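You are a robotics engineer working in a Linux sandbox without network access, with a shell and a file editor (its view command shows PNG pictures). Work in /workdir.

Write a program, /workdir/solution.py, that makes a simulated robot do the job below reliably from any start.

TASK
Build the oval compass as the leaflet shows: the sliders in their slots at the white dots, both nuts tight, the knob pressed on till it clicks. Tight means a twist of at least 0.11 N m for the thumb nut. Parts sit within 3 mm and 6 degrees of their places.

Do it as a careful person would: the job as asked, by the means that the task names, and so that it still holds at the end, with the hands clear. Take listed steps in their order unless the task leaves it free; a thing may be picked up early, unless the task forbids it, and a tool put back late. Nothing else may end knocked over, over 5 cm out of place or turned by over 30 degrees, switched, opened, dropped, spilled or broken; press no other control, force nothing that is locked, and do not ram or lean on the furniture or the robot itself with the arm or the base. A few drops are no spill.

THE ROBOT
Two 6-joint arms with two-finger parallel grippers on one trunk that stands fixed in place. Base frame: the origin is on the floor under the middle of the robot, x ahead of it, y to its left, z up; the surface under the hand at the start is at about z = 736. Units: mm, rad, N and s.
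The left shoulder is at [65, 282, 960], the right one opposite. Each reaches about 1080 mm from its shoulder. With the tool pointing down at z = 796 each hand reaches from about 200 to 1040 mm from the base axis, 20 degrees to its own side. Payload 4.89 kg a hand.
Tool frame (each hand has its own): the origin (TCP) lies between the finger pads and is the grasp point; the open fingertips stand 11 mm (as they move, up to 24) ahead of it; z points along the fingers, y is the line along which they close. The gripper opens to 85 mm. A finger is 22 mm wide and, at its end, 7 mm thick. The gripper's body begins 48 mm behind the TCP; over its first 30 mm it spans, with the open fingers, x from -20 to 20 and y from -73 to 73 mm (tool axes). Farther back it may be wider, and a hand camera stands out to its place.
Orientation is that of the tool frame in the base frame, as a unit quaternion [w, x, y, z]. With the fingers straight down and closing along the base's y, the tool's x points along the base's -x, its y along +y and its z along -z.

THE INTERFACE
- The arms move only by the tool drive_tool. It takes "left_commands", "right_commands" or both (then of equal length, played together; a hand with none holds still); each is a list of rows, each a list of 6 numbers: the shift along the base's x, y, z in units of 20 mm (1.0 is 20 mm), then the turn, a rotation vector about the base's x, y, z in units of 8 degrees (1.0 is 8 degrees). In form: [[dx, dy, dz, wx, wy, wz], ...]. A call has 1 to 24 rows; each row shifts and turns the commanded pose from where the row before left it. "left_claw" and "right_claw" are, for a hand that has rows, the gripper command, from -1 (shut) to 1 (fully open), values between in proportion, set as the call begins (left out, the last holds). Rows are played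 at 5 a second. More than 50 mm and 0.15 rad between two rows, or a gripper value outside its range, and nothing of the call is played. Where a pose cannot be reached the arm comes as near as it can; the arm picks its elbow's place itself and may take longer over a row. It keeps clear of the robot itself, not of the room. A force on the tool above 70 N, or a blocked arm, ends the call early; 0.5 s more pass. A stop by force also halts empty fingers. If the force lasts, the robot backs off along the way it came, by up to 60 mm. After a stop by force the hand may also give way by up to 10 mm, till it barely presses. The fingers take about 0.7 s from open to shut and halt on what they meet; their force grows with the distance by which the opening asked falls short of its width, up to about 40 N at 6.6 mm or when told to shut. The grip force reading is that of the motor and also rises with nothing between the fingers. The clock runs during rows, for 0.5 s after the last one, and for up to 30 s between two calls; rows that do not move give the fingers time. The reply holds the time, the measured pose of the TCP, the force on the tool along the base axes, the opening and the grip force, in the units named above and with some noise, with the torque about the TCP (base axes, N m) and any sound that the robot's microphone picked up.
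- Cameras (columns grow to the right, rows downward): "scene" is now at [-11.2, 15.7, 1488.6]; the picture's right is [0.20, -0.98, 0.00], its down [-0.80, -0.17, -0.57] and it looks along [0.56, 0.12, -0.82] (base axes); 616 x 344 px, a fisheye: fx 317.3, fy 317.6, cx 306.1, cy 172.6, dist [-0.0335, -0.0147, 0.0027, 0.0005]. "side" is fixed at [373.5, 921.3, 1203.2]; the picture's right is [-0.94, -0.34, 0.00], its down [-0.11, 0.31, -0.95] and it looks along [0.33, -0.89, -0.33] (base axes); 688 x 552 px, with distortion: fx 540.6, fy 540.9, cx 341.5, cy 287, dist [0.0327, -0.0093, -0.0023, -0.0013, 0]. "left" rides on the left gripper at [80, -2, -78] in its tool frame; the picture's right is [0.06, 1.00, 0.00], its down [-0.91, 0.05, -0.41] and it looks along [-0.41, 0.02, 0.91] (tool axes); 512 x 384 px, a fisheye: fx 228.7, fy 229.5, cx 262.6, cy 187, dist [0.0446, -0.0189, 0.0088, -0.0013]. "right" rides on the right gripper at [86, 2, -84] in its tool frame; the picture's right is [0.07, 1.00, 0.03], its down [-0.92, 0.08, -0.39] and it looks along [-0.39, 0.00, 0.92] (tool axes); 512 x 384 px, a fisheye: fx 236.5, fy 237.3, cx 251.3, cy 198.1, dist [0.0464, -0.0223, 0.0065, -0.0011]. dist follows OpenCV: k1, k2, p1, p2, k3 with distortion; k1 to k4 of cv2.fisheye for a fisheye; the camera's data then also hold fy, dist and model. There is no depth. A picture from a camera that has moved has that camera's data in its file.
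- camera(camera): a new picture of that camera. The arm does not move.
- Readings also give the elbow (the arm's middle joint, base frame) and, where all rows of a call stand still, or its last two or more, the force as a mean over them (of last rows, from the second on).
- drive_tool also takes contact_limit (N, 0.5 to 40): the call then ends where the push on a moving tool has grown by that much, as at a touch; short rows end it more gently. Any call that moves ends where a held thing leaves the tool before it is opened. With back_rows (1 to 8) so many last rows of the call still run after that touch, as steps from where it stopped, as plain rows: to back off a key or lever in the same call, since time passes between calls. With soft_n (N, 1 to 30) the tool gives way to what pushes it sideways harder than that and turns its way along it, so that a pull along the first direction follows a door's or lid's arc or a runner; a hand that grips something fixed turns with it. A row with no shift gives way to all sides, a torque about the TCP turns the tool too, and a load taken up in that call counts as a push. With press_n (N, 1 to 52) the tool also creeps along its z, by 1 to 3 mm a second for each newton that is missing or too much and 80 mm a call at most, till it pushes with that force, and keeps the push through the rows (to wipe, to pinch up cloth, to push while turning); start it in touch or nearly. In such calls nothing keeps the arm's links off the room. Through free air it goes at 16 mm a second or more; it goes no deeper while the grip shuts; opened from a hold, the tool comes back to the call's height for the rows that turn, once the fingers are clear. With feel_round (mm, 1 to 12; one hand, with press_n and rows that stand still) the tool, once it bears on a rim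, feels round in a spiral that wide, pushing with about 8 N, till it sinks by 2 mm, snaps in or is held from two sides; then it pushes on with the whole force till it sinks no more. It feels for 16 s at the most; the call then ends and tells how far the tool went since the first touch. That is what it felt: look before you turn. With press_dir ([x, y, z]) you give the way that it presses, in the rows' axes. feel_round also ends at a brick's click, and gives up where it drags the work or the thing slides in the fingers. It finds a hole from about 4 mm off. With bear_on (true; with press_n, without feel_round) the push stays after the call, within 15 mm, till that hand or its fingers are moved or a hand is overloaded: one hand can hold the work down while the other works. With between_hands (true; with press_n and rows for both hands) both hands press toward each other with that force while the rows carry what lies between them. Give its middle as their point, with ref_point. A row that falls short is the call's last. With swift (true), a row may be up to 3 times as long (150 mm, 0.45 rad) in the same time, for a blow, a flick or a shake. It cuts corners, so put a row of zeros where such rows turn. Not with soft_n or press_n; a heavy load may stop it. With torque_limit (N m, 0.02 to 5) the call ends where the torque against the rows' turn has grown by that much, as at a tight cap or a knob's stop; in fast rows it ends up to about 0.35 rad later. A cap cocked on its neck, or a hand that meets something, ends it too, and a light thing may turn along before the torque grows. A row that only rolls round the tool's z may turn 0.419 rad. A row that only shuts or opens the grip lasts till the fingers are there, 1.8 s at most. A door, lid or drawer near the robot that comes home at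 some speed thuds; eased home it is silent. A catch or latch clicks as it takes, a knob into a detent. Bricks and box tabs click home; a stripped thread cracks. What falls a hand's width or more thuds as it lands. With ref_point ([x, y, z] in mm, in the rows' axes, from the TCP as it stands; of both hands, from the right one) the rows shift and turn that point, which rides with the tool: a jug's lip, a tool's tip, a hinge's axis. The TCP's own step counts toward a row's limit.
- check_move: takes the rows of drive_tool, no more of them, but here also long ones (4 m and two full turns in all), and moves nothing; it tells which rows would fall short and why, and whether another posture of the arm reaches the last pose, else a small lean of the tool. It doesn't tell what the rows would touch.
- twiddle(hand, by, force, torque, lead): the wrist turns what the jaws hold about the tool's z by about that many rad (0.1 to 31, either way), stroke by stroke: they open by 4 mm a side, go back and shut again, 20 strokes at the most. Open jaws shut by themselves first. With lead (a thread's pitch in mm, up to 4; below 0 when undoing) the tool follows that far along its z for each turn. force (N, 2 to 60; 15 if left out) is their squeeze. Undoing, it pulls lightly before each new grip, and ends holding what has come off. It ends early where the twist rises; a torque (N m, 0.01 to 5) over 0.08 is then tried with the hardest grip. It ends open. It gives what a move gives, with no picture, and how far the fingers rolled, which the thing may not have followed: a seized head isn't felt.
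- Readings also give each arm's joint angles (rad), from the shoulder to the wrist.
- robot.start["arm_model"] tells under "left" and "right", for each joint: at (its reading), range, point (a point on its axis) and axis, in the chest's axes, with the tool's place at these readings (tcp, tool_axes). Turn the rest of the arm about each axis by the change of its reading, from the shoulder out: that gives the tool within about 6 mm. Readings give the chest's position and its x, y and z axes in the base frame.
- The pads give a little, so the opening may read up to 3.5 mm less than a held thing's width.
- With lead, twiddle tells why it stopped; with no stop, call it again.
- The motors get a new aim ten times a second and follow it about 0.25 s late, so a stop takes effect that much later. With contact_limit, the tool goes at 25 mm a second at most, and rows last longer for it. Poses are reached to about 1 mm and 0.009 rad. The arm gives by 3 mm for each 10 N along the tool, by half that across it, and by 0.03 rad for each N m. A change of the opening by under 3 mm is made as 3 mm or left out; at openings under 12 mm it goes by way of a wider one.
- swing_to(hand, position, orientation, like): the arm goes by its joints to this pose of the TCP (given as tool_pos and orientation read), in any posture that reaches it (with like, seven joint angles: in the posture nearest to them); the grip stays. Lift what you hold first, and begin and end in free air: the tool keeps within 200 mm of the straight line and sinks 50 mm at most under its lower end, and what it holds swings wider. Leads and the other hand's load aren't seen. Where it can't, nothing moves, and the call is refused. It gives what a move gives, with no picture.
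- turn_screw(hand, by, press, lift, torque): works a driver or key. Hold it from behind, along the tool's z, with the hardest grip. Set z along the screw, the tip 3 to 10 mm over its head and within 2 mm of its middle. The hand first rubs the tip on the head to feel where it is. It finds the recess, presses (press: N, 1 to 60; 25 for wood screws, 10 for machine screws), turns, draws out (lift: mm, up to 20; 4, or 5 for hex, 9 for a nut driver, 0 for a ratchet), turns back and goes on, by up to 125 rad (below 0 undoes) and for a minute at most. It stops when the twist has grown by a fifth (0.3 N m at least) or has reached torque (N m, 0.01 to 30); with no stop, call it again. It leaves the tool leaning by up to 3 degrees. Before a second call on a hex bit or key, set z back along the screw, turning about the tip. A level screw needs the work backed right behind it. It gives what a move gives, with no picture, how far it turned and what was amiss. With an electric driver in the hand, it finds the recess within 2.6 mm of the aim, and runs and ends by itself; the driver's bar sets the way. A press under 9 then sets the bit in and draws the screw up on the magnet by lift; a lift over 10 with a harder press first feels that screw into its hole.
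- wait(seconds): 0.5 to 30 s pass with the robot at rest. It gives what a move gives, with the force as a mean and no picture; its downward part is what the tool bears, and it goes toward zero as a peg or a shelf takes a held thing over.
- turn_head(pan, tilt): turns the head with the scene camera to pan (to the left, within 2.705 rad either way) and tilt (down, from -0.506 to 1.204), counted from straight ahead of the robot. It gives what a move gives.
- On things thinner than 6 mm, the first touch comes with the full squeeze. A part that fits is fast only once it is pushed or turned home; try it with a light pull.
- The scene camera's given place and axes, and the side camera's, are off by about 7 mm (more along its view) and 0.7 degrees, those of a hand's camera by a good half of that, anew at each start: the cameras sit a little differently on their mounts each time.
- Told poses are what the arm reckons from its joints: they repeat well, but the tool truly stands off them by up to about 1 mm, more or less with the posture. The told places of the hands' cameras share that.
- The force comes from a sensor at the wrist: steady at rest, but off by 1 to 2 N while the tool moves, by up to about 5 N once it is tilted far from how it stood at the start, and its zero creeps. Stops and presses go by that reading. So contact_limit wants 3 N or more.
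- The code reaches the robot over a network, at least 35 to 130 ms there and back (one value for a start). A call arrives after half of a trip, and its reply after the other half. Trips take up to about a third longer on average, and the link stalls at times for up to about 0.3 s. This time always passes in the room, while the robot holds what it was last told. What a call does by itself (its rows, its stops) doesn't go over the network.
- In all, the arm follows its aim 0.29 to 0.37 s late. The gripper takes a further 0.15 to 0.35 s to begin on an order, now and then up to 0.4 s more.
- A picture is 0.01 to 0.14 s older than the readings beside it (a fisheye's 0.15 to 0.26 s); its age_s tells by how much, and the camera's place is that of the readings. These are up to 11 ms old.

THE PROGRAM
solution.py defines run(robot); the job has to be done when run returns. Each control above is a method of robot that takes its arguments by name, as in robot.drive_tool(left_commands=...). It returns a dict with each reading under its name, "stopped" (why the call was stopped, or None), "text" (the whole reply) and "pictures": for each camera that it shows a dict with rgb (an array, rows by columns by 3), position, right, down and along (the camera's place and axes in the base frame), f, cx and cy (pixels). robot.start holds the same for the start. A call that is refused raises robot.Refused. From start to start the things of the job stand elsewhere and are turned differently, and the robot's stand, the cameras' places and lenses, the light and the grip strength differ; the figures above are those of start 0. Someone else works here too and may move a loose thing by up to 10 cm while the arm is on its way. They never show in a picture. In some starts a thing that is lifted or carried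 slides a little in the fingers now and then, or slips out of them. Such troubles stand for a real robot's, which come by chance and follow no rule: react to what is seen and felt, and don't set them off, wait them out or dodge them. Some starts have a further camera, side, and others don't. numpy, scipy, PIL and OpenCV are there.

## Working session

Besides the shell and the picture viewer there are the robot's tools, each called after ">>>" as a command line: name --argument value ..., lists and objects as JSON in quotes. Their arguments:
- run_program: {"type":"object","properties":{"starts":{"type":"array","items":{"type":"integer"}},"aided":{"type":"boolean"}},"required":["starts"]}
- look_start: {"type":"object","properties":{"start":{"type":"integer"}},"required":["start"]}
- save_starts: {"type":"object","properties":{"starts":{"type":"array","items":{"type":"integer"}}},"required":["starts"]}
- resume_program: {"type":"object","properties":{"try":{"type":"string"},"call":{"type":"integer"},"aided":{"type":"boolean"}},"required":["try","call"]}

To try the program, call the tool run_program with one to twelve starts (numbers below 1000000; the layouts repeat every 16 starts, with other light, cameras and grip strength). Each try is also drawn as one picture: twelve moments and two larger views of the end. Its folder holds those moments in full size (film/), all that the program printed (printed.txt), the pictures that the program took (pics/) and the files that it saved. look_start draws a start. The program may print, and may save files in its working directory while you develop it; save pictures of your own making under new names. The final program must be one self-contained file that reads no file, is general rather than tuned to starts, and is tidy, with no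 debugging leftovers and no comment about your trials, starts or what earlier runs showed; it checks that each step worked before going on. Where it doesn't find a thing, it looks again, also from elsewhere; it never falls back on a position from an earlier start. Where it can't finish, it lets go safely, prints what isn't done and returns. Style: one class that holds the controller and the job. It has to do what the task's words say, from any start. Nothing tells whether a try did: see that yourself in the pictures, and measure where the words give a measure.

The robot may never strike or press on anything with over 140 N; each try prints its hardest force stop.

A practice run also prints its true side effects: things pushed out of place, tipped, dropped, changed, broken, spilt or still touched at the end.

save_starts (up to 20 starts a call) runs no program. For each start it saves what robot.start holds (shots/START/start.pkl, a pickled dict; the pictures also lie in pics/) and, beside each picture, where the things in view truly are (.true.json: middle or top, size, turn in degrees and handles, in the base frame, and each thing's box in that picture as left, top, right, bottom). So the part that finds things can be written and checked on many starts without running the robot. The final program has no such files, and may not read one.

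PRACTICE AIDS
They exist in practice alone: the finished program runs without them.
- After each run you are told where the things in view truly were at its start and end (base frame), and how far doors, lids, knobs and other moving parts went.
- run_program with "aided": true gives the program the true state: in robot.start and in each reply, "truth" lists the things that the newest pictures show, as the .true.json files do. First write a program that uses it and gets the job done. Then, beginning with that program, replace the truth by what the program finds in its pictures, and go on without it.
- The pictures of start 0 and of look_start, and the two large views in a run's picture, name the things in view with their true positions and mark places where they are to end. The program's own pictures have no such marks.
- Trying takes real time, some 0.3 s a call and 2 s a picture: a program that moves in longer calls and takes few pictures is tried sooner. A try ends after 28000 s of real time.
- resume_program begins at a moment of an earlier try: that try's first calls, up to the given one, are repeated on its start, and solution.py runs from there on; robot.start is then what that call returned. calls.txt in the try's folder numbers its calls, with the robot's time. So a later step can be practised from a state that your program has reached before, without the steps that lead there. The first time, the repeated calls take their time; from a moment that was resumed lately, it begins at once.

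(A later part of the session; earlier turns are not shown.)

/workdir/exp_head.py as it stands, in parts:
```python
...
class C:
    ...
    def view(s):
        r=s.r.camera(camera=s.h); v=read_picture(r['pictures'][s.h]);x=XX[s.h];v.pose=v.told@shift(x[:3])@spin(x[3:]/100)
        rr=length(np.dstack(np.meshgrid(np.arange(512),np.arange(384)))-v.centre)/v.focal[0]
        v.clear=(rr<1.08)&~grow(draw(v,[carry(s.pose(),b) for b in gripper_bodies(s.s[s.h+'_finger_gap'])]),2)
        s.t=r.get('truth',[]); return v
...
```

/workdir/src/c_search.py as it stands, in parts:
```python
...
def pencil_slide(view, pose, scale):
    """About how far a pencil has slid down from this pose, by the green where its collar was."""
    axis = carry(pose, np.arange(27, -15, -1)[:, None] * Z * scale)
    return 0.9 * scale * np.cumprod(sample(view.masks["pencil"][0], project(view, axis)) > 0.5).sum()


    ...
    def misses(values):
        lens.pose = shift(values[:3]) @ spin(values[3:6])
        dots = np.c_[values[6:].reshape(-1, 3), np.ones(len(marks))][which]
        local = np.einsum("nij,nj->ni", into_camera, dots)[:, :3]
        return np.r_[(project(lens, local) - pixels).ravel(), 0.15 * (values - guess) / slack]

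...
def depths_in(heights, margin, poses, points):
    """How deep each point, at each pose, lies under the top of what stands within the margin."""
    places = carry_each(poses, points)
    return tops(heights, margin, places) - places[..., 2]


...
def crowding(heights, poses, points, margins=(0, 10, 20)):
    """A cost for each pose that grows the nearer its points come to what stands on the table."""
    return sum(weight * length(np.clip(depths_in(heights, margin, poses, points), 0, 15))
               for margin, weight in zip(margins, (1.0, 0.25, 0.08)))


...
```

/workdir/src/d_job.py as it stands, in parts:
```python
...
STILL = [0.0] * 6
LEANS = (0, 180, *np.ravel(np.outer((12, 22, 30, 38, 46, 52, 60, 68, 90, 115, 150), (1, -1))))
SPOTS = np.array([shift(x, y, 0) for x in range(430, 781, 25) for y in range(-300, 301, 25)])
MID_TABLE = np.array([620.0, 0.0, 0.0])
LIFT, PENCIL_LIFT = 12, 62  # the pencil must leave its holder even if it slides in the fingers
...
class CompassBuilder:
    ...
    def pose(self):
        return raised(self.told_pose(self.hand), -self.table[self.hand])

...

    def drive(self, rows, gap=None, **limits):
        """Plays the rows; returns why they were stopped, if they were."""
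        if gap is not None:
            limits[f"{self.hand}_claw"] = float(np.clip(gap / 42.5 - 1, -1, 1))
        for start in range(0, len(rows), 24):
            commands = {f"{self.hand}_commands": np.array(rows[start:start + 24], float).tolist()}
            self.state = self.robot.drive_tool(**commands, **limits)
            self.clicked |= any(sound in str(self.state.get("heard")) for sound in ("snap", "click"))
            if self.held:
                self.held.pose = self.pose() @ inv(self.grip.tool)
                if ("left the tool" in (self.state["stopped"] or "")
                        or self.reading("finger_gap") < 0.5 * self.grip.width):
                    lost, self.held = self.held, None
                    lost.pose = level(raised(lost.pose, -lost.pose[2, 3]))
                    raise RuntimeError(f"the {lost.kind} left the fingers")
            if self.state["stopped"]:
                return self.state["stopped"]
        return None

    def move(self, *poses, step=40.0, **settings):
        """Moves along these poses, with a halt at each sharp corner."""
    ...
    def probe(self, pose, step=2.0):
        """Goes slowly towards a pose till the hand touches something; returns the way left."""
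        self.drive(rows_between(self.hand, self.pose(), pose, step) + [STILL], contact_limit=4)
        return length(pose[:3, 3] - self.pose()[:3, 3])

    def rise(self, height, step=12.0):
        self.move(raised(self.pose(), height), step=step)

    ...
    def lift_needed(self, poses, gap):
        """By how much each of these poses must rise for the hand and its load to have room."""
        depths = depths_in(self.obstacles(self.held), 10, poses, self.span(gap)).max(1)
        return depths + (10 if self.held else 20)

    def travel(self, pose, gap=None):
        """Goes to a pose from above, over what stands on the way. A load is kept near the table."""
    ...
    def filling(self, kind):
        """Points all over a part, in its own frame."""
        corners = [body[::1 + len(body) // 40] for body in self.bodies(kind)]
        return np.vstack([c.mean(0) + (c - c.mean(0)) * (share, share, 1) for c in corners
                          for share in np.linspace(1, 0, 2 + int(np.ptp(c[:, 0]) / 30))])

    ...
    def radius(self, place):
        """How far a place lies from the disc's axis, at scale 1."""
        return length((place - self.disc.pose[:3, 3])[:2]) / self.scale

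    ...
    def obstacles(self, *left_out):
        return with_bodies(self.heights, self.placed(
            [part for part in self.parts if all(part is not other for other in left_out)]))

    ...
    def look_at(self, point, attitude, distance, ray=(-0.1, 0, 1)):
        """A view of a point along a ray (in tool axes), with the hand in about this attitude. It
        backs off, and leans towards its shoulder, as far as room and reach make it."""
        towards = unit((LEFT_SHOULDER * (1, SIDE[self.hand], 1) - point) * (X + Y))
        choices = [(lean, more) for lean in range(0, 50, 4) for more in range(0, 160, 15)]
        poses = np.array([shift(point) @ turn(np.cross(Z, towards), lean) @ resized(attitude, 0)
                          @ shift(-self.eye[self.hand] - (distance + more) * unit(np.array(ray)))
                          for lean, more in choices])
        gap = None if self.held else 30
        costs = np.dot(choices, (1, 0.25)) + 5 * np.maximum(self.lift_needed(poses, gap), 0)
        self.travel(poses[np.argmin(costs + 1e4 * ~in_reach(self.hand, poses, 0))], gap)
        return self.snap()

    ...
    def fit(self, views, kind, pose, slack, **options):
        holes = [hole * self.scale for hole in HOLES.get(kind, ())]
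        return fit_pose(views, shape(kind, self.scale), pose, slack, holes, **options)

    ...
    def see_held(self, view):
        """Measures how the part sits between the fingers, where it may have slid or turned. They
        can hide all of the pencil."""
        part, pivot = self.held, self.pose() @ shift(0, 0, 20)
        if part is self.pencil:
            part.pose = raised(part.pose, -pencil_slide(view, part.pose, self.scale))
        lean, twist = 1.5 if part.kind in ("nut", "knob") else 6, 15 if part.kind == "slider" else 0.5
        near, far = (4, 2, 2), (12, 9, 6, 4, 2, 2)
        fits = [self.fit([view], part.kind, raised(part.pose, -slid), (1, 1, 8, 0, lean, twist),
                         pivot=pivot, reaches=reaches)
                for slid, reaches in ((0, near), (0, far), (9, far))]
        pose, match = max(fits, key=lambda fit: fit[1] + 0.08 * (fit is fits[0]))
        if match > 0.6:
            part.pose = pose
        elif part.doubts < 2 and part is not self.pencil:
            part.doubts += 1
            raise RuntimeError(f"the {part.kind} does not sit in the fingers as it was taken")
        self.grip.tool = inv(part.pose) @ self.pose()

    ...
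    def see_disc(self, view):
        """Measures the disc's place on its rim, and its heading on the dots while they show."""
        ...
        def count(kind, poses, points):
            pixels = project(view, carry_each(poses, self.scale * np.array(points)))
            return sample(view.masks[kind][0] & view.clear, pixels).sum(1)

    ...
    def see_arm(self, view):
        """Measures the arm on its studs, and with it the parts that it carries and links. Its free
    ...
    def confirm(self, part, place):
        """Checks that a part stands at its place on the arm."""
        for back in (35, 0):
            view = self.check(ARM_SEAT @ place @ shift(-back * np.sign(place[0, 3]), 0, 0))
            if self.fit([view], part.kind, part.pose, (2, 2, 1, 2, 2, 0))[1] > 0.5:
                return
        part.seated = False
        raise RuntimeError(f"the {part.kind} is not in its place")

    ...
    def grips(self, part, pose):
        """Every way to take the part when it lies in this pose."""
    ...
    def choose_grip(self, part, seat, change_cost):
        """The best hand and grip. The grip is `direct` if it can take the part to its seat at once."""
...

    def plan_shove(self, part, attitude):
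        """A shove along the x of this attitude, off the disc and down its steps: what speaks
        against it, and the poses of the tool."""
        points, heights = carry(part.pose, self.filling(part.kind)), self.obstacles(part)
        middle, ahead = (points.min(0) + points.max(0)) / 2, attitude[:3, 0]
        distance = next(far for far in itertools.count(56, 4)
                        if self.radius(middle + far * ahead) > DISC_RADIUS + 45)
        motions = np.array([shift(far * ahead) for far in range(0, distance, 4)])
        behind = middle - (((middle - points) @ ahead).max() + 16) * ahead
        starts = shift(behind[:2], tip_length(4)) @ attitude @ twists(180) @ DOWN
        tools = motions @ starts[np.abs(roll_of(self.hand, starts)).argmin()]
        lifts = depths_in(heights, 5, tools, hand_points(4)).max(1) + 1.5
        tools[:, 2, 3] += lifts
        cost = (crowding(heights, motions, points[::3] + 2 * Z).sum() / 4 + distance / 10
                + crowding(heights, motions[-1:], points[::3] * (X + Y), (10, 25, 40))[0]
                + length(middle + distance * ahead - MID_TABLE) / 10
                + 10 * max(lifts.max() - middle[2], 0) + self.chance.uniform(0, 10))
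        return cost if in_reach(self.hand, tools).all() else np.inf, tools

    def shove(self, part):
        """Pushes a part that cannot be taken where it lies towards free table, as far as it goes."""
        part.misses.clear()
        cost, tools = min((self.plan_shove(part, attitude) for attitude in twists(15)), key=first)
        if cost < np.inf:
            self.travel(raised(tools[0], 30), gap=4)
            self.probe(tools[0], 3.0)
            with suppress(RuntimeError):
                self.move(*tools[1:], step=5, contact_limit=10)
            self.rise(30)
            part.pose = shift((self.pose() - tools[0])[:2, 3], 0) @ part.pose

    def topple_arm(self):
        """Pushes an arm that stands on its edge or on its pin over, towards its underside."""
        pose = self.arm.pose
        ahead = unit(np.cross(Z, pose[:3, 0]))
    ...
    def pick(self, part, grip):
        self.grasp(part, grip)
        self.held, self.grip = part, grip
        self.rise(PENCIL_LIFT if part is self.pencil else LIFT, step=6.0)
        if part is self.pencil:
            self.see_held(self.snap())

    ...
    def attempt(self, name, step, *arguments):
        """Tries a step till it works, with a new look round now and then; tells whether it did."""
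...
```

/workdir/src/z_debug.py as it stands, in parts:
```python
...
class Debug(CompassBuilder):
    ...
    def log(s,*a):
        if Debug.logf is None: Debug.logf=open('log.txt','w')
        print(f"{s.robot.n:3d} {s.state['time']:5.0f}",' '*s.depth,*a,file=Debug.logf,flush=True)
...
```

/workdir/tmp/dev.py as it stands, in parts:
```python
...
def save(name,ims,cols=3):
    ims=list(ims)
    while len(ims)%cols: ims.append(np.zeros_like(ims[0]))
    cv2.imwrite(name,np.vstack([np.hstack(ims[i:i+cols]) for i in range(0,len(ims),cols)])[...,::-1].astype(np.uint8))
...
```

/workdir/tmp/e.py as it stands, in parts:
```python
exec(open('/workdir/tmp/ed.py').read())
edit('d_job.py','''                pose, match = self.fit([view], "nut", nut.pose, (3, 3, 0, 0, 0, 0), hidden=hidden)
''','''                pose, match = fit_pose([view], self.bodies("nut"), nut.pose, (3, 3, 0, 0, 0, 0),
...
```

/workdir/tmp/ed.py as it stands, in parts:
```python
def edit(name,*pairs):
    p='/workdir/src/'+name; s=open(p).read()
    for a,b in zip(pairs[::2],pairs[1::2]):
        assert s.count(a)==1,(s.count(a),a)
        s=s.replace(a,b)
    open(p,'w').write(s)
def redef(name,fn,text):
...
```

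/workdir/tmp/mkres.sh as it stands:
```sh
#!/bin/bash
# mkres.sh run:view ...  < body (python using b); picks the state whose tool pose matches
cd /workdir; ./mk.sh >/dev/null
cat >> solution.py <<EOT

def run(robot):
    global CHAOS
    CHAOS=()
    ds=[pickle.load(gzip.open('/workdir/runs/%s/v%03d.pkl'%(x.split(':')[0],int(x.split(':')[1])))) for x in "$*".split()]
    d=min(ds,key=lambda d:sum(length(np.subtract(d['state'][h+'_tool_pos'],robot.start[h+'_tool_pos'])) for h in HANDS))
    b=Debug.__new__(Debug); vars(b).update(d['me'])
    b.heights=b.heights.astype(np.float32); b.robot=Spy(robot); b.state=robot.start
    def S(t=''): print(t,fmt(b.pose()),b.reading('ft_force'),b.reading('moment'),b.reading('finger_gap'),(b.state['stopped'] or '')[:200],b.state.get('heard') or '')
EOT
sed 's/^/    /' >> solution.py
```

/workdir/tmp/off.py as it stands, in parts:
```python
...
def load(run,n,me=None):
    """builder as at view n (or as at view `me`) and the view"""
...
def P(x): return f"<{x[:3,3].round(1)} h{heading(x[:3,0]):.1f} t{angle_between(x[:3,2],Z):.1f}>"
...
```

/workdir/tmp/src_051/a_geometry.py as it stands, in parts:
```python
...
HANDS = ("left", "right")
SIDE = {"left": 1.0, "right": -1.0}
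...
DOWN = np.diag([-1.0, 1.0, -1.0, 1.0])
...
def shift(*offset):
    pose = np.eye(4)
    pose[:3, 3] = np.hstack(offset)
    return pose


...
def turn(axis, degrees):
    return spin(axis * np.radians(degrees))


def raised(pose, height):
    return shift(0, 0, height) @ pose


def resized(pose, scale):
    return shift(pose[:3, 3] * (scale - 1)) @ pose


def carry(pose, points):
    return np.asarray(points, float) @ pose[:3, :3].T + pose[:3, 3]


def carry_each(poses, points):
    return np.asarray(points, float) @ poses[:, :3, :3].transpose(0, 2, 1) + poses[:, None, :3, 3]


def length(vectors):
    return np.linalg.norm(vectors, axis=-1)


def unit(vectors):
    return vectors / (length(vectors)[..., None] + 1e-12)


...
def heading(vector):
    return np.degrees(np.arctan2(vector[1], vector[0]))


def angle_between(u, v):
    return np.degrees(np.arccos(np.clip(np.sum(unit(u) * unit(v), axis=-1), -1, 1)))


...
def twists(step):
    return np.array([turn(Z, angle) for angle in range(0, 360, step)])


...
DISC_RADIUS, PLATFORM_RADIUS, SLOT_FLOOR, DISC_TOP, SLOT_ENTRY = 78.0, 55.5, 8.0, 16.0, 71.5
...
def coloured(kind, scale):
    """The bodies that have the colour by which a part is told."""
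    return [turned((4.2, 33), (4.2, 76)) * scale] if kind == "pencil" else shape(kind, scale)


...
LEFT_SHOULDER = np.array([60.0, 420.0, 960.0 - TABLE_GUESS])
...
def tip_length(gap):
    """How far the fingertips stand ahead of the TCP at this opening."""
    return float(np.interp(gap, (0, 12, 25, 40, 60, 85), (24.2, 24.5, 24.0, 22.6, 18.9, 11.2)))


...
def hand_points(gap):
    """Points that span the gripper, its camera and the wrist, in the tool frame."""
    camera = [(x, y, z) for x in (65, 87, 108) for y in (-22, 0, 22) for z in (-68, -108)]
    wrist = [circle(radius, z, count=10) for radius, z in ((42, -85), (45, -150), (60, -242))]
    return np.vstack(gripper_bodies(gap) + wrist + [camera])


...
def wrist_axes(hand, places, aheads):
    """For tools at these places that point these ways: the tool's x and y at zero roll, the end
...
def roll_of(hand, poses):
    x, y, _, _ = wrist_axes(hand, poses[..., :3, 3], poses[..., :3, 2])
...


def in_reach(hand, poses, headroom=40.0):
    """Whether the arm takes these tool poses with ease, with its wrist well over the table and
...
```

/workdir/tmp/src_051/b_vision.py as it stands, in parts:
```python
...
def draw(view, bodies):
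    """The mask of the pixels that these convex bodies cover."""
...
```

View /workdir/tmp/x.png

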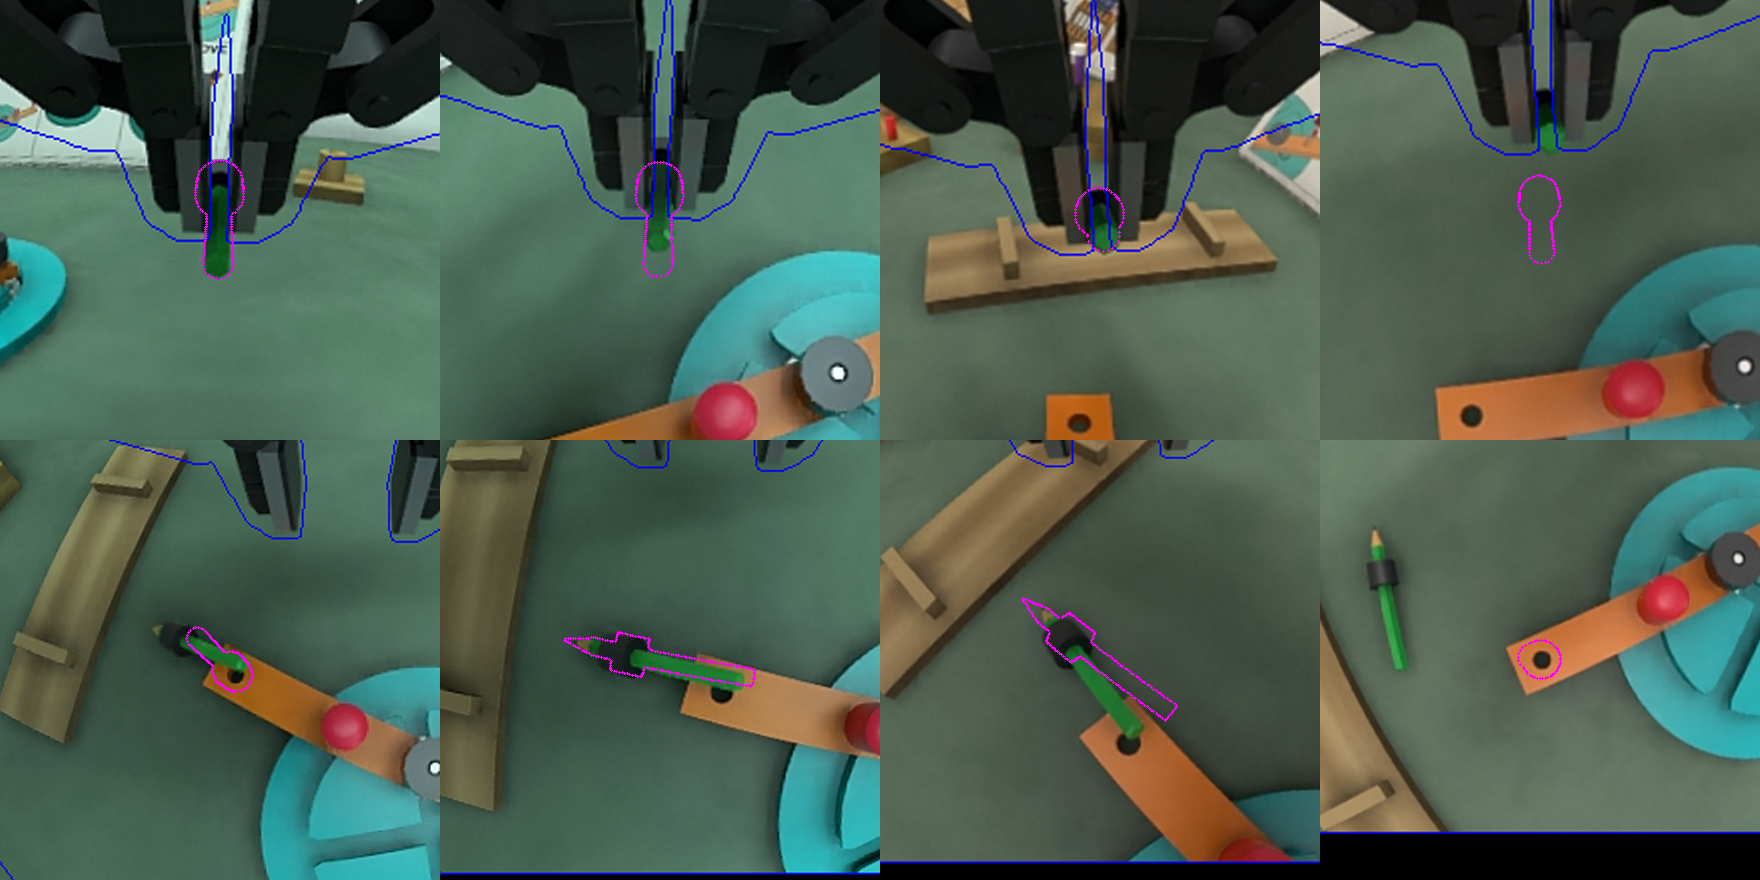

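```bash
cd /workdir && cat runs/054_start372/printed.txt | head -30; L=$(grep "fit_knob" runs/054_start372/log.txt | tail -1 | awk '{print $1}'); tmp/lg 054_start372 $L 470 'fit |sight_part|align|see_disc|see_arm' 150 | head -50
cat > tmp/t6.py <<'EOF'
exec(open('/workdir/tmp/off.py').read())
b,v=load('054_start372',81)
p=b.pencil; print(P(p.pose))
gs=b.grips(p,p.pose)
for g in gs:
    t=g.pose@g.tool
    print(f"{180-angle_between(g.tool[:3,2],Z):.0f}",P(t),round(g.cost),[(bool(in_reach(h,t)),round(float(length(wrist_axes(h,t[:3,3],t[:3,2])[2]+40*Z))),round(float(roll_of(h,t)),1)) for h in HANDS])
save('tmp/x.png',[v.rgb[::-1,::-1],load('054_start372',80)[1].rgb[::-1,::-1]],2)
EOF
python tmp/t6.py | awk '$1>=89' | head -70
```

```text
arm: the arm left the fingers
pencil: the pencil left the fingers
pencil: no hand can take the pencil as it lies
pencil: no hand can take the pencil as it lies
pencil: no hand can take the pencil as it lies
pencil: no hand can take the pencil as it lies
pencil: no hand can take the pencil as it lies
pencil: no hand can take the pencil as it lies
pencil: no hand can take the pencil as it lies
pencil: no hand can take the pencil as it lies
pencil: no hand can take the pencil as it lies
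pencil: no hand can take the pencil as it lies
pencil: no hand can take the pencil as it lies
Not done: pencil
views 192 real 1244 cpu 96
405 870 snap v76 left <[691.6 11.2 106.7] h77.9 t179.7>
405 870 true_up () -> None 
405 870 fit_knob () -> None 
409 884 snap v77 right <[980.6 -4.4 211.7] h-169.6 t139.8>
411 887 snap v78 right <[1039.6 -77.9 163.8] h-169.5 t140.0>
411 887 measure (pencil, (v77, v78), (sight(0.87 [1025. -67. 64.]), sight(0.89 [1024. -67. 64.]))) -> True pencil <[1024.9 -66.3 13.5] h-157.8 t0.0>
411 887 choose_grip (pencil, <[773.9 57.9 0.9] h-12.3 t0.0>, 6) -> (right, grip(lean 38 cost 17.9 direct True at [7.6 0. 39.7])) 
413 894 drive 16 c4 <[1017.7 -66.9 71.4] h-173.2 t142.3> F [1.7, -2.9, -1.4] M 0.3 gap 18.6 
413 894 probe (<[1017.8 -67.2 72.1] h-172.8 t142.0>, 3.00) -> 0.70 
414 896 drive 2 0 {} <[1017.7 -66.9 71.4] h-173.2 t142.3> F [1.6, -2.6, -1.3] M 0.27 gap 6.1 
414 896 grasp (pencil, grip(lean 38 cost 17.9 direct True at [7.5 0. 39.])) -> None 
416 899 snap v79 right <[1017.5 -66.8 132.9] h-173.2 t142.3>
416 899 see_held (v79) -> None pencil <[1024.6 -65.7 76.] h7.2 t1.0>
417 902 drive 28 None {} <[896.9 -4.5 65.7] h-141.2 t157.9> F [0.9, -1.4, -1.2] M 0.12 gap 0.0 the held thing left the tool; the comm 
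417 902 fit_pencil () RAISED the pencil left the fingers
419 905 recover () -> None 
421 908 snap v80 right <[889.4 50.8 185.6] h-163.4 t153.7>
423 911 snap v81 right <[996.6 -7.3 115.2] h-164.5 t144.3>
423 911 measure (pencil, (v80, v81), (sight(0.71 [984. 3. 5.]), sight(0.69 [986. 5. 5.]))) -> True pencil <[947.2 -34.2 10.] h-134.6 t95.5>
423 911 choose_grip (pencil, <[773.9 57.9 0.9] h-12.3 t0.0>, 6) RAISED no hand can take the pencil as it lies
423 911 fit_pencil () RAISED no hand can take the pencil as it lies
425 914 recover () -> None 
427 919 snap v82 right <[580.8 -38.5 229.9] h168.7 t179.9>
429 922 snap v83 right <[798. -71.4 229.9] h-161.1 t160.0>
431 925 snap v84 right <[754.8 -260.9 229.5] h-175.3 t160.1>
433 928 snap v85 right <[597.9 -272.1 230.2] h-148.8 t179.8>
436 937 snap v86 left <[608.3 60.3 230.] h173.3 t179.9>
438 940 snap v87 left <[774.1 86.4 229.9] h-163.1 t160.1>
440 943 snap v88 left <[817.6 305.9 230.] h142.0 t159.9>
442 946 snap v89 left <[623.1 303. 229.8] h145.2 t179.8>
442 946 survey () -> None 
444 957 snap v90 left <[1011.5 94. 129.7] h164.7 t143.5>
446 959 snap v91 left <[999.9 8.4 103.1] h165.2 t144.2>
446 959 measure (pencil, (v90, v91), (sight(0.85 [981. 2. 5.]), sight(0.80 [983. 3. 5.]))) -> True pencil <[947. -33.9 10.] h-134.6 t95.5>
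446 959 choose_grip (pencil, <[773.9 57.9 0.9] h-12.3 t0.0>, 6) RAISED no hand can take the pencil as it lies
446 959 fit_pencil () RAISED no hand can take the pencil as it lies
448 963 recover () -> None 
450 967 snap v92 left <[582.5 24.2 230.8] h-147.0 t179.7>
452 970 snap v93 left <[755.4 78.3 230.4] h176.2 t160.2>
454 973 snap v94 left <[753.5 243.3 229.6] h145.1 t159.9>
456 977 snap v95 left <[575.7 298.5 229.8] h-168.4 t179.7>
459 985 snap v96 right <[593.7 -78.8 229.3] h-142.3 t179.5>
461 989 snap v97 right <[790.8 -101.9 229.9] h171.7 t159.8>
463 992 snap v98 right <[816.8 -294. 230.4] h178.7 t159.7>
465 995 snap v99 right <[605.3 -260. 229.7] h-147.6 t179.7>
465 995 survey () -> None 
469 1010 snap v100 left <[1014. 96.6 129.] h164.6 t143.6>
<[950.8 -34.8  10. ] h-130.8 t95.5>
90 <[984.3   3.9  26.5] h-130.8 t174.5> 153 [(False, 916, -1.1), (False, 934, -0.5)]
115 <[977.8  -3.7  27.8] h-130.8 t160.5> 156 [(False, 885, -1.2), (False, 831, -0.6)]
90 <[984.3   3.9  26.5] h49.2 t174.5> 153 [(False, 916, 2.0), (False, 934, 2.6)]
115 <[977.8  -3.7  27.8] h49.2 t160.5> 156 [(False, 885, 1.9), (False, 831, 2.6)]
90 <[978.8  -2.5  26.5] h-130.8 t174.5> 153 [(False, 914, -1.1), (False, 927, -0.6)]
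115 <[972.5  -9.8  27.8] h-130.8 t160.5> 158 [(False, 884, -1.2), (False, 823, -0.6)]
90 <[978.8  -2.5  26.5] h49.2 t174.5> 153 [(False, 914, 2.0), (False, 927, 2.6)]
115 <[972.5  -9.8  27.8] h49.2 t160.5> 158 [(False, 884, 1.9), (False, 823, 2.6)]
150 <[960.8 -23.3  24.3] h49.2 t125.5> 167 [(False, 868, 1.9), (False, 736, 2.7)]
90 <[968.4 -14.5  26.9] h-130.8 t174.5> 148 [(False, 909, -1.1), (False, 912, -0.6)]
115 <[962.5 -21.3  27.9] h-130.8 t160.5> 154 [(False, 881, -1.2), (False, 810, -0.6)]
90 <[968.4 -14.5  26.9] h49.2 t174.5> 148 [(False, 909, 2.0), (False, 912, 2.6)]
115 <[962.5 -21.3  27.9] h49.2 t160.5> 154 [(False, 881, 1.9), (False, 810, 2.5)]
115 <[976.4 -15.1  30.9] h-137.5 t155.8> 172 [(False, 948, -1.2), (False, 850, -0.6)]
115 <[976.4 -15.1  30.9] h42.5 t155.8> 172 [(False, 948, 1.9), (False, 850, 2.6)]
90 <[973.4 -18.3  30.6] h-130.8 t164.0> 166 [(False, 981, -1.2), (False, 946, -0.6)]
90 <[973.4 -18.3  30.6] h49.2 t164.0> 166 [(False, 981, 2.0), (False, 946, 2.5)]
```

View /workdir/tmp/x.png

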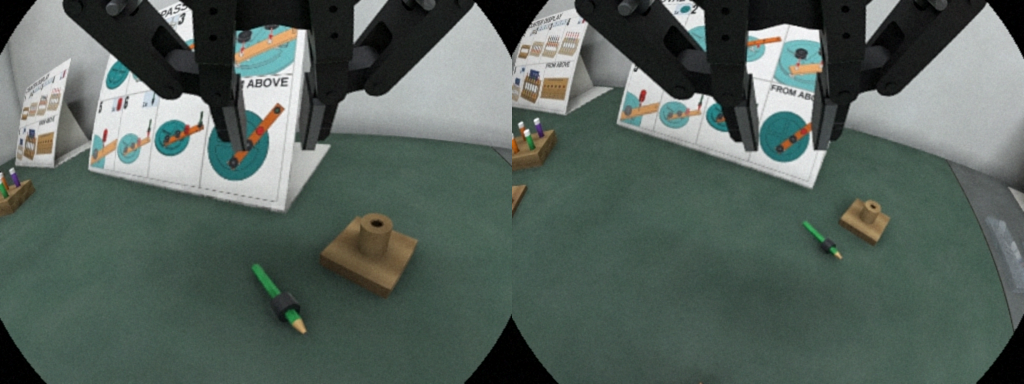

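```bash
cd /workdir && cat > tmp/t7.py <<'EOF'
exec(open('/workdir/tmp/off.py').read())
import re,sys
res={}
for f in sorted(glob.glob('runs/05[134]*/log.txt')+glob.glob('runs/04[237]*/log.txt'))[int(sys.argv[1])::2]:
    run=f.split('/')[1]; last=None
    for line in open(f):
        m=re.search(r'snap v(\d+)',line)
        if m: last=int(m.group(1))
        m=re.search(r'confirm \((\w+),.*(RAISED|->)',line)
        if m and 'does not look' not in line:
            try: b,v=load(run,last)
            except Exception as e: print(run,e); continue
            if not (b.see_disc(v) and b.see_arm(v)): print(run,last,'no arm'); continue
            k=m.group(1); part=[p for p in b.parts if p.kind==k and p.seated][-1]
            pose,match=b.fit([v],k,part.pose,(2,2,1,2,2,0))
            ins=draw(v,[carry(pose,x) for x in coloured(k,b.scale)])&v.clear
            res.setdefault((k,m.group(2)),[]).append((round(v.masks[k][0][ins].mean(),2),round(match,2),run[:3]+run[-3:],last))
for k,r in res.items(): print(k,len(r),[(float(a),float(m),x,y) for a,m,x,y in sorted(r)[:8]], 'min match',sorted(float(x[1]) for x in r)[:5])
EOF
(python tmp/t7.py 0 & python tmp/t7.py 1; wait)
```

```text
('knob', '->') 34 [(0.15, 1.0, '053367', 75), (0.7, 1.0, '054379', 73), (0.77, 0.9, '042318', 58), (0.77, 0.94, '054375', 68), (0.8, 0.84, '047338', 68), (0.82, 0.99, '047342', 66), (0.84, 1.0, '051352', 65), (0.84, 1.0, '053365', 70)] min match [0.82, 0.84, 0.86, 0.87, 0.87]
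('pencil', '->') 34 [(0.0, 0.58, '054371', 88), (0.5, 0.92, '053363', 82), (0.5, 0.97, '047342', 71), (0.5, 0.99, '042316', 75), (0.6, 0.95, '051350', 73), (0.61, 0.92, '043334', 69), (0.62, 0.79, '051354', 78), (0.62, 0.99, '054373', 110)] min match [0.58, 0.79, 0.79, 0.83, 0.84]
('pencil', 'RAISED') 1 [(0.47, 0.48, '054371', 78)] min match [0.48]
('knob', '->') 35 [(0.13, 0.99, '047339', 62), (0.17, 0.81, '054374', 72), (0.2, 0.83, '047347', 67), (0.33, 0.99, '053366', 66), (0.78, 0.96, '053351', 69), (0.79, 0.66, '051351', 86), (0.79, 0.87, '047337', 70), (0.81, 0.87, '051357', 69)] min match [0.66, 0.77, 0.81, 0.83, 0.86]
('pencil', '->') 33 [(0.53, 0.88, '042321', 76), (0.55, 0.91, '054378', 73), (0.62, 0.9, '042313', 69), (0.64, 0.99, '051349', 74), (0.67, 0.96, '043333', 78), (0.67, 0.99, '053348', 77), (0.68, 0.98, '054376', 72), (0.7, 0.79, '042317', 73)] min match [0.79, 0.8, 0.81, 0.85, 0.87]
('pencil', 'RAISED') 1 [(0.99, 0.98, '051351', 140)] min match [0.98]
```

```bash
cd /workdir && cp -r src tmp/src_054 && cat > tmp/e1.py <<'EOF'
exec(open('/workdir/tmp/ed.py').read())
edit('d_job.py',
'LEANS = (0, 180, *np.ravel(np.outer((12, 22, 30, 38, 46, 52, 60, 68, 90, 115, 150), (1, -1))))',
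'LEANS = (0, 180, *np.outer((12, 22, 30, 38, 46, 52, 60, 68, 90, 115, 127, 138, 150), (1, -1)).flat)',
'''        return depths + (10 if self.held else 20)
''','''        return depths + (28 if self.held is self.pencil else 10 if self.held else 20)
''',
'''        if part is self.pencil:
            part.pose = raised(part.pose, -pencil_slide(view, part.pose, self.scale))
''','''        if part is self.pencil and part.pose[:3, 2] @ pivot[:3, 0] < 0.15:
            part.pose = part.pose @ shift(0, 0, -pencil_slide(view, part.pose, self.scale))
''',
'''        self.rise(PENCIL_LIFT if part is self.pencil else LIFT, step=6.0)
        if part is self.pencil:
''','''        from_holder = part is self.pencil and part.pose[2, 2] > 0.9
        self.rise(PENCIL_LIFT if from_holder else LIFT, step=6.0)
        if from_holder:
''',
'''        """Checks that a part stands at its place on the arm."""
''','''        """Checks that a part stands at its place on the arm. From above, the pencil's outline is
        much like its empty hole, so its colour has to show too."""
''',
'''            if self.fit([view], part.kind, part.pose, (2, 2, 1, 2, 2, 0))[1] > 0.5:
''','''            pose, match = self.fit([view], part.kind, part.pose, (2, 2, 1, 2, 2, 0))
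            inside = draw(view, [carry(pose, body) for body in coloured(part.kind, self.scale)])
            shows = view.masks[part.kind][0][inside].sum() > 0.3 * inside.sum()
            if match > 0.55 and (shows or part is not self.pencil):
''')
redef('d_job.py','plan_shove','''
    def plan_shove(self, part, attitude, lean):
        """A shove along the x of this attitude, off the disc and down its steps: what speaks
        against it, and the poses of the tool."""
        points, heights = carry(part.pose, self.filling(part.kind)), self.obstacles(part)
        middle, ahead = (points.min(0) + points.max(0)) / 2, attitude[:3, 0]
        distance = next(far for far in itertools.count(56, 4)
                        if self.radius(middle + far * ahead) > DISC_RADIUS + 45)
        motions = np.array([shift(far * ahead) for far in range(0, distance + 2 * lean, 4)])
        behind = (middle - (((middle - points) @ ahead).max() + 16 + lean / 3) * ahead) * (X + Y)
        starts = self.leaning(behind, lean) @ attitude @ twists(180) @ raised(DOWN, tip_length(4))
        tools = motions @ starts[np.abs(roll_of(self.hand, starts)).argmin()]
        lifts = depths_in(heights, 5, tools, hand_points(4)).max(1) + 1.5
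        tools[:, 2, 3] += lifts
        lowest = carry_each(tools, hand_points(4))[..., 2].min(1)
        cost = (crowding(heights, motions, points[::3] + 2 * Z).sum() / 4 + distance / 10 + lean
                + crowding(heights, motions[-1:], points[::3] * (X + Y), (10, 25, 40))[0]
                + length(middle + distance * ahead - MID_TABLE) * (0.1 + 0.02 * lean)
                + 10 * max(lowest.max() - middle[2], 0) + self.chance.uniform(0, 10))
        return cost if in_reach(self.hand, tools).all() else np.inf, tools
''')
redef('d_job.py','shove','''
    def shove(self, part):
        """Pushes a part that cannot be taken where it lies towards free table, as far as it goes."""
        part.misses.clear()
        for lean in (0, 15, 30, 42):
            cost, tools = min((self.plan_shove(part, one, lean) for one in twists(15)), key=first)
            if cost < np.inf:
                self.travel(raised(tools[0], 30), gap=4)
                self.probe(tools[0], 3.0)
                with suppress(RuntimeError):
                    self.move(*tools[1:], step=5, contact_limit=10)
                self.rise(30)
                part.pose = shift((self.pose() - tools[0])[:2, 3], 0) @ part.pose
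                return
''')
edit('d_job.py',
'''        towards = unit((LEFT_SHOULDER * (1, SIDE[self.hand], 1) - point) * (X + Y))
        choices''','''        choices''',
'''np.array([shift(point) @ turn(np.cross(Z, towards), lean) @ resized(attitude, 0)''',
'''np.array([self.leaning(point, lean) @ resized(attitude, 0)''',
'''    def drive(self, rows''','''    def leaning(self, place, degrees):
        """A frame at this place that leans towards the hand's shoulder."""
        towards = unit((LEFT_SHOULDER * (1, SIDE[self.hand], 1) - place) * (X + Y))
        return shift(place) @ turn(np.cross(Z, towards), degrees)

    def drive(self, rows''')
EOF
python tmp/e1.py && cat > tmp/t6.py <<'EOF'
exec(open('/workdir/tmp/off.py').read())
import time
for n in (81,91):
  b,v=load('054_start372',n)
  p=b.pencil; print(b.hand,P(p.pose))
  for lean in (0,15,30,42):
    t=time.time()
    r=sorted(((*b.plan_shove(p,one,lean),heading(one[:3,0])) for one in twists(15)),key=first)
    print(lean,round(time.time()-t,2),[(round(c,1),P(t[0]),P(t[-1]),round(h)) for c,t,h in r[:2] if c<np.inf])
  try: h,g=b.choose_grip(p,None,6); print(h,P(g.pose@g.tool))
  except RuntimeError as e: print(e)
EOF
python tmp/t6.py
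```

```text
right <[950.8 -34.8  10. ] h-130.8 t95.5>
0 0.07 []
15 0.07 []
30 0.07 [(np.float64(549.0), '<[994.4 -29.6  65. ] h146.1 t150.0>', '<[897.4  26.4  29.7] h146.1 t150.0>', 150), (np.float64(579.4), '<[982.8 -44.8  64.8] h119.0 t150.0>', '<[926.8  52.2  28. ] h119.0 t150.0>', 120)]
42 0.08 [(np.float64(368.0), '<[992.4  40.9  29.2] h-111.8 t138.0>', '<[924.4 -76.9  29.2] h-111.8 t138.0>', -120), (np.float64(389.3), '<[976.5  45.2  29.2] h-96.8 t138.0>', '<[941.3 -86.1  29.2] h-96.8 t138.0>', -105)]
right <[974.   -8.1  27.7] h-130.8 t148.5>
left <[1012.4   41.6   10. ] h52.2 t95.5>
0 0.07 []
15 0.07 []
30 0.08 [(np.float64(289.8), '<[1009.3   71.1   28.2] h-118.7 t150.0>', '<[953.3 -25.9  28.2] h-118.7 t150.0>', -120), (np.float64(316.2), '<[963.6 -38.2  28.3] h73.4 t150.0>', '<[992.6  70.   28.3] h73.4 t150.0>', 75)]
42 0.08 [(np.float64(354.2), '<[1009.1   -0.4   32.4] h147.9 t138.0>', '<[891.3  67.6  27.6] h147.9 t138.0>', 150), (np.float64(359.7), '<[1030.    50.8   29.1] h-142.0 t138.0>', '<[912.2 -17.2  29.1] h-142.0 t138.0>', -150)]
right <[972.5  -9.7  27.4] h-127.8 t144.5>
```

```bash
cd /workdir && cat > tmp/e1.py <<'EOF'
exec(open('/workdir/tmp/ed.py').read())
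redef('d_job.py','plan_shove','''
    def plan_shove(self, part, attitude, lean):
        """A shove along the x of this attitude, off the disc and down its steps: what speaks
        against it, and the poses of the tool. With a lean it reaches farther out."""
        points, heights = carry(part.pose, self.filling(part.kind)), self.obstacles(part)
        middle, ahead = (points.min(0) + points.max(0)) / 2, attitude[:3, 0]
        distance = next(far for far in itertools.count(56 + 2 * lean, 4)
                        if self.radius(middle + far * ahead) > DISC_RADIUS + 45)
        motions = np.array([shift(far * ahead) for far in range(0, distance, 4)])
        behind = (middle - (((middle - points) @ ahead).max() + 16 + lean / 3) * ahead) * (X + Y)
        starts = self.leaning(behind, lean) @ attitude @ twists(180) @ raised(DOWN, tip_length(4))
        tools = motions @ starts[np.abs(roll_of(self.hand, starts)).argmin()]
        lifts = depths_in(heights, 5, tools, hand_points(4)).max(1) + 1.5
        tools[:, 2, 3] += lifts
        remoteness = length(middle + distance * ahead - MID_TABLE)
        cost = (crowding(heights, motions, points[::3] + 2 * Z).sum() / 4 + distance / 10 + 2 * lean
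                + crowding(heights, motions[-1:], points[::3] * (X + Y), (10, 25, 40))[0]
                + remoteness / 10 + max(remoteness - 280, 0)
                + 10 * max(lifts.max() - lean / 5 - middle[2], 0) + self.chance.uniform(0, 10))
        return cost if in_reach(self.hand, tools).all() else np.inf, tools
''')
redef('d_job.py','shove','''
    def shove(self, part):
        """Pushes a part that cannot be taken where it lies towards free table, as far as it goes."""
        part.misses.clear()
        cost, tools = min((self.plan_shove(part, attitude, lean)
                           for attitude in twists(15) for lean in (0, 15, 30, 42)), key=first)
        if cost < np.inf:
            self.travel(raised(tools[0], 30), gap=4)
            self.probe(tools[0], 3.0)
            with suppress(RuntimeError):
                self.move(*tools[1:], step=5, contact_limit=10)
            self.rise(30)
            part.pose = shift((self.pose() - tools[0])[:2, 3], 0) @ part.pose
''')
EOF
python tmp/e1.py && python tmp/t6.py && tmp/mkres.sh 054_start372:81 <<'EOF'
b.pencil.misses=['right','right']
b.attempt('pencil',b.fit_pencil); b.attempt('park',b.park)
EOF
```

```text
right <[950.8 -34.8  10. ] h-130.8 t95.5>
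0 0.06 []
15 0.06 []
30 0.07 [(np.float64(406.9), '<[994.4 -29.6  65. ] h146.1 t150.0>', '<[897.4  26.4  29.7] h146.1 t150.0>', 150), (np.float64(430.3), '<[987.9 -36.   66.8] h132.2 t150.0>', '<[908.7  43.2  29. ] h132.2 t150.0>', 135)]
42 0.07 [(np.float64(170.5), '<[992.4  40.9  29.2] h-111.8 t138.0>', '<[924.4 -76.9  29.2] h-111.8 t138.0>', -120), (np.float64(218.5), '<[976.5  45.2  29.2] h-96.8 t138.0>', '<[941.3 -86.1  29.2] h-96.8 t138.0>', -105)]
right <[974.   -8.1  27.7] h-130.8 t148.5>
left <[1012.4   41.6   10. ] h52.2 t95.5>
0 0.07 []
15 0.07 []
30 0.07 [(np.float64(161.5), '<[1009.3   71.1   28.2] h-118.7 t150.0>', '<[953.3 -25.9  28.2] h-118.7 t150.0>', -120), (np.float64(259.9), '<[963.6 -38.2  28.3] h73.4 t150.0>', '<[992.6  70.   28.3] h73.4 t150.0>', 75)]
42 0.08 [(np.float64(126.5), '<[1009.1   -0.4   32.4] h147.9 t138.0>', '<[891.3  67.6  27.6] h147.9 t138.0>', 150), (np.float64(133.3), '<[1030.    50.8   29.1] h-142.0 t138.0>', '<[912.2 -17.2  29.1] h-142.0 t138.0>', -150)]
right <[972.5  -9.7  27.4] h-127.8 t144.5>
```

>>> resume_program --try "054_start372" --call 423 --aided true

```text
start 372: the program ran to its end; ended at 1159 s after 111 calls; force stops 0; side effects: none; picture: runs/056_start372/film.png
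truly, at the start (base frame, mm): slotted disc middle [929.0, 183.0, 746.0], turned -69.0 degrees; stud slider middle [893.0, 20.0, 752.0], turned 40.0 degrees; stud slider middle [849.0, -106.0, 752.0], turned 139.0 degrees; drawing arm middle [738.0, 336.0, 753.0], turned -74.0 degrees; collared pencil middle [1024.0, -67.0, 787.0], turned -5.0 degrees; thumb nut middle [797.0, 109.0, 745.0], turned -39.0 degrees; thumb nut middle [827.0, 16.0, 745.0], turned -56.0 degrees; guide knob middle [886.0, -51.0, 747.0], turned 83.0 degrees; arm rest middle [793.0, 417.0, 747.0], turned -62.0 degrees; set case middle [807.0, -383.0, 743.0], turned -90.0 degrees
truly, at the end (base frame, mm): slotted disc middle [678.0, 101.0, 746.0], turned -68.0 degrees; stud slider middle [644.0, 87.0, 759.0], turned 22.0 degrees; stud slider middle [689.0, 75.0, 759.0], turned -69.0 degrees; drawing arm middle [710.0, 70.0, 761.0], turned -14.0 degrees; collared pencil middle [776.0, 54.0, 774.0], turned 121.0 degrees; thumb nut middle [644.0, 87.0, 766.0], turned -132.0 degrees; thumb nut middle [689.0, 75.0, 766.0], turned -148.0 degrees; guide knob middle [725.0, 66.0, 770.0], turned 66.0 degrees; stem cap middle [768.0, 631.0, 765.0], turned -31.0 degrees; stem cap middle [799.0, 613.0, 765.0], turned -31.0 degrees; set case middle [808.0, -470.0, 743.0], turned -90.0 degrees
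pencil: the pencil left the fingers
pencil: the pencil left the fingers
pencil: the pencil left the fingers
```

```bash
cd /workdir && tmp/lg 056_start372 0 2000 'fit |snap|sight_part|align|see_disc|see_arm|probe' 190 | head -70
```

```text
 7 927 measure (pencil, (v0, v1), (sight(0.84 [981. 1. 5.]), sight(0.80 [983. 2. 5.]))) -> True pencil <[947.6 -34.4 10.] h-133.8 t95.5> ERR [1. 0. -0.3] true yaw -53.0 tilt 96
 9 934 drive 11 c4 <[1017. 14. 29.3] h-156.6 t137.9> F [-0.4, -1.4, -0.2] M 0.19 gap 4.2 
 11 943 drive 36 None {'contact_limit': 10} <[883.9 -19.8 30.4] h-156.5 t138.2> F [1.0, -1.8, 2.9] M 0.22 gap 3.4 
 12 944 shove (pencil) -> None 
 16 950 measure (pencil, (v2, v3), (sight(0.89 [885. -14. 5.]), sight(0.86 [886. -13. 5.]))) -> True pencil <[855.6 -53.4 10.] h-127.7 t95.5> ERR [0.2 0.5 -0.3] true yaw -41.0 tilt 96
 16 950 choose_grip (pencil, <[773.9 57.9 0.9] h-12.3 t0.0>, 6) -> (right, grip(lean 115 cost 154.0 direct False at [2.2 0. 26.2])) 
 23 967 measure (pencil, (v4, v5), (sight(0.80 [887. -12. 5.]), sight(0.78 [888. -11. 5.]))) -> True pencil <[856.1 -53.2 10.] h-127.0 t95.5> ERR [0.3 0.9 -0.2] true yaw -41.0 tilt 96
 23 967 choose_grip (pencil, <[773.9 57.9 0.9] h-12.3 t0.0>, 36) -> (right, grip(lean 115 cost 154.0 direct False at [2.2 0. 26.2])) 
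 25 973 drive 9 c4 <[867.8 -39. 27.6] h-126.9 t160.7> F [1.2, -1.5, -0.9] M 0.1 gap 25.8 
 26 974 drive 2 0 {} <[867.8 -39. 27.6] h-126.9 t160.7> F [1.0, -1.3, -0.9] M 0.09 gap 14.8 
 26 974 grasp (pencil, grip(lean 115 cost 154.0 direct False at [2.4 0. 26.7])) -> None 
 27 976 free_spot () -> <[655. -50. 10.] h143.0 t95.5> 
 30 988 drive 36 c4 <[670.4 -60.7 27.7] h142.9 t160.9> F [-0.2, -0.3, 1.5] M 0.01 gap 14.4 TOUCH
 32 992 put_down () -> None 
 36 998 measure (pencil, (v6, v7), (sight(0.75 [698. -81. 5.]), sight(0.91 [696. -80. 5.]))) -> True pencil <[655.6 -49.9 10.] h143.5 t95.5> ERR [-0. 0.1 -0.2] true yaw -131.0 tilt 96
 36 998 choose_grip (pencil, <[773.9 57.9 0.9] h-12.3 t0.0>, 6) -> (right, grip(lean 52 cost 30.7 direct True at [-3.3 0. 43.5])) 
 38 1005 drive 9 c4 <[704.2 -85.3 25.8] h143.5 t136.3> F [-2.4, -1.2, -2.1] M -0.21 gap 18.2 
 39 1007 drive 2 0 {} <[704.2 -86.3 25.8] h143.1 t136.6> F [-2.5, -0.9, -2.5] M -0.21 gap 6.1 
 39 1007 grasp (pencil, grip(lean 52 cost 30.7 direct True at [-2.7 0. 44.1])) -> None 
 41 1010 drive 22 None {} <[716.4 -53.3 60.4] h167.5 t143.2> F [-2.1, -1.4, -2.2] M -0.19 gap 0.0 the held thing left the tool; the comma 
 41 1010 fit_pencil () RAISED the pencil left the fingers
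 43 1013 recover () -> None 
 47 1019 measure (pencil, (v8, v9), (sight(0.73 [703. -88. 5.]), sight(0.83 [701. -87. 5.]))) -> True pencil <[657.2 -60.5 9.9] h149.1 t95.5> ERR [0.5 0.4 -0.2] true yaw -148.0 tilt 96
 47 1019 choose_grip (pencil, <[773.9 57.9 0.9] h-12.3 t0.0>, 6) -> (right, grip(lean 52 cost 30.7 direct True at [-3.3 0. 43.5])) 
 49 1026 drive 9 c4 <[709.2 -90.9 26.2] h149.2 t136.5> F [-1.8, -0.8, -2.3] M -0.13 gap 18.6 
 50 1028 drive 2 0 {} <[709.2 -90.9 26.2] h149.2 t136.5> F [-1.6, -0.7, -2.5] M -0.11 gap 6.1 
 50 1028 grasp (pencil, grip(lean 52 cost 30.7 direct True at [-3.1 0. 43.6])) -> None 
 52 1031 drive 21 None {} <[717.9 -74. 57.9] h162.1 t139.8> F [-2.7, -0.5, -2.4] M -0.15 gap 0.0 the held thing left the tool; the comma 
 52 1031 fit_pencil () RAISED the pencil left the fingers
 54 1034 recover () -> None 
 58 1041 measure (pencil, (v10, v11), (sight(0.69 [709. -100. 5.]), sight(0.84 [707. -98. 5.]))) -> True pencil <[662.1 -75.3 10.] h152.8 t95.5> ERR [0.5 0.6 -0.2] true yaw 64.0 tilt 96
 58 1041 choose_grip (pencil, <[773.9 57.9 0.9] h-12.3 t0.0>, 6) -> (right, grip(lean 52 cost 30.7 direct True at [-3.3 0. 43.5])) 
 60 1048 drive 9 c4 <[715.3 -102.8 27.1] h152.9 t136.5> F [-1.8, -1.0, -2.4] M -0.16 gap 18.6 
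 61 1049 drive 2 0 {} <[715.3 -102.8 27.1] h152.9 t136.5> F [-2.0, -1.0, -2.3] M -0.17 gap 6.1 
 61 1049 grasp (pencil, grip(lean 52 cost 30.7 direct True at [-3.9 0. 43.2])) -> None 
 63 1053 drive 22 None {} <[772.2 -16.7 72.2] h-167.3 t156.8> F [-1.3, -0.8, -0.9] M -0.04 gap 0.0 the held thing left the tool; the comm 
 63 1053 fit_pencil () RAISED the pencil left the fingers
 65 1056 recover () -> None 
 69 1062 measure (pencil, (v12, v13), (sight(0.75 [784. -40. 5.]), sight(0.82 [782. -40. 5.]))) -> True pencil <[732. -34.4 10.] h173.5 t95.5> ERR [-0. 0.6 -0.2] true yaw 93.0 tilt 96
 69 1062 choose_grip (pencil, <[773.9 57.9 0.9] h-12.3 t0.0>, 6) -> (right, grip(lean 90 cost 148.5 direct False at [4.6 0. 25.2])) 
 71 1068 drive 10 c4 <[758.3 -37.4 26.4] h173.4 t174.8> F [0.0, -0.6, -0.5] M 0.01 gap 25.8 
 72 1069 drive 2 0 {} <[758.3 -37.4 26.4] h173.4 t174.8> F [-0.2, -0.5, -0.6] M 0.01 gap 14.4 
 72 1069 grasp (pencil, grip(lean 90 cost 148.5 direct False at [5.1 0. 24.8])) -> None 
 73 1071 free_spot () -> <[605. -25. 10.] h143.5 t95.5> 
 76 1083 drive 36 c4 <[626.7 -40. 26.3] h143.1 t174.5> F [-0.5, -0.1, -0.9] M 0.01 gap 14.4 TOUCH
 78 1086 put_down () -> None 
 82 1092 measure (pencil, (v14, v15), (sight(0.75 [647. -56. 5.]), sight(0.88 [646. -55. 5.]))) -> True pencil <[605.3 -24. 10.] h143.0 t95.5> ERR [0.4 -0.2 -0.2] true yaw 62.0 tilt 96
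 82 1092 choose_grip (pencil, <[773.9 57.9 0.9] h-12.3 t0.0>, 6) -> (right, grip(lean 52 cost 30.7 direct True at [-3.3 0. 43.5])) 
 84 1099 drive 9 c4 <[653.4 -60. 26.3] h143.0 t136.4> F [-2.0, -1.3, -2.2] M -0.19 gap 17.9 
 85 1101 drive 2 0 {} <[653.4 -60. 26.4] h143.0 t136.4> F [-2.1, -1.2, -2.2] M -0.19 gap 6.8 
 85 1101 grasp (pencil, grip(lean 52 cost 30.7 direct True at [-3.2 0. 43.4])) -> None 
 89 1108 see_held (v16) -> None pencil <[768.3 78.7 51.4] h47.6 t50.4> ERR [-0. 0.4 0.2] true yaw 119.0 tilt 48
 91 1114 drive 6 c4 <[764.1 38.7 81.1] h-117.1 t125.7> F [1.0, -4.3, -3.5] M 0.4 gap 6.1 
 95 1124 drive 18 c4 <[764.1 39.2 57.7] h-117.3 t125.8> F [0.4, -4.9, -3.4] M 0.33 gap 6.1 TOUCH
 95 1124 insert (<[763.6 38.9 57.8] h-117.5 t125.8>, 19.56) -> True 
 99 1131 confirm (pencil, <[57.5 0. 6.] h0.0 t0.0>) -> None 
103 1141 drive 9 c4 <[724.6 70.3 54.3] h168.6 t179.9> F [0.0, -1.2, -0.2] M 0.0 gap 27.0 
104 1143 drive 2 0 {} <[724.6 70.4 54.4] h168.6 t179.9> F [0.0, -1.1, -0.4] M 0.0 gap 16.3 
104 1143 grasp (arm, ns) -> None 
105 1144 drive 3 c4 <[725.4 66.1 54.6] h165.4 t179.8> F [0.3, -0.5, -0.4] M 0.0 gap 16.3 
107 1147 nudge (arm, <[708.6 70.6 15.4] h-14.5 t0.0>, <[17.5 0. 15.] h0.0 t0.0>, 18.00) -> None 
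109 1152 true_up () -> None 
109 1152 fit_pencil () -> None 
```

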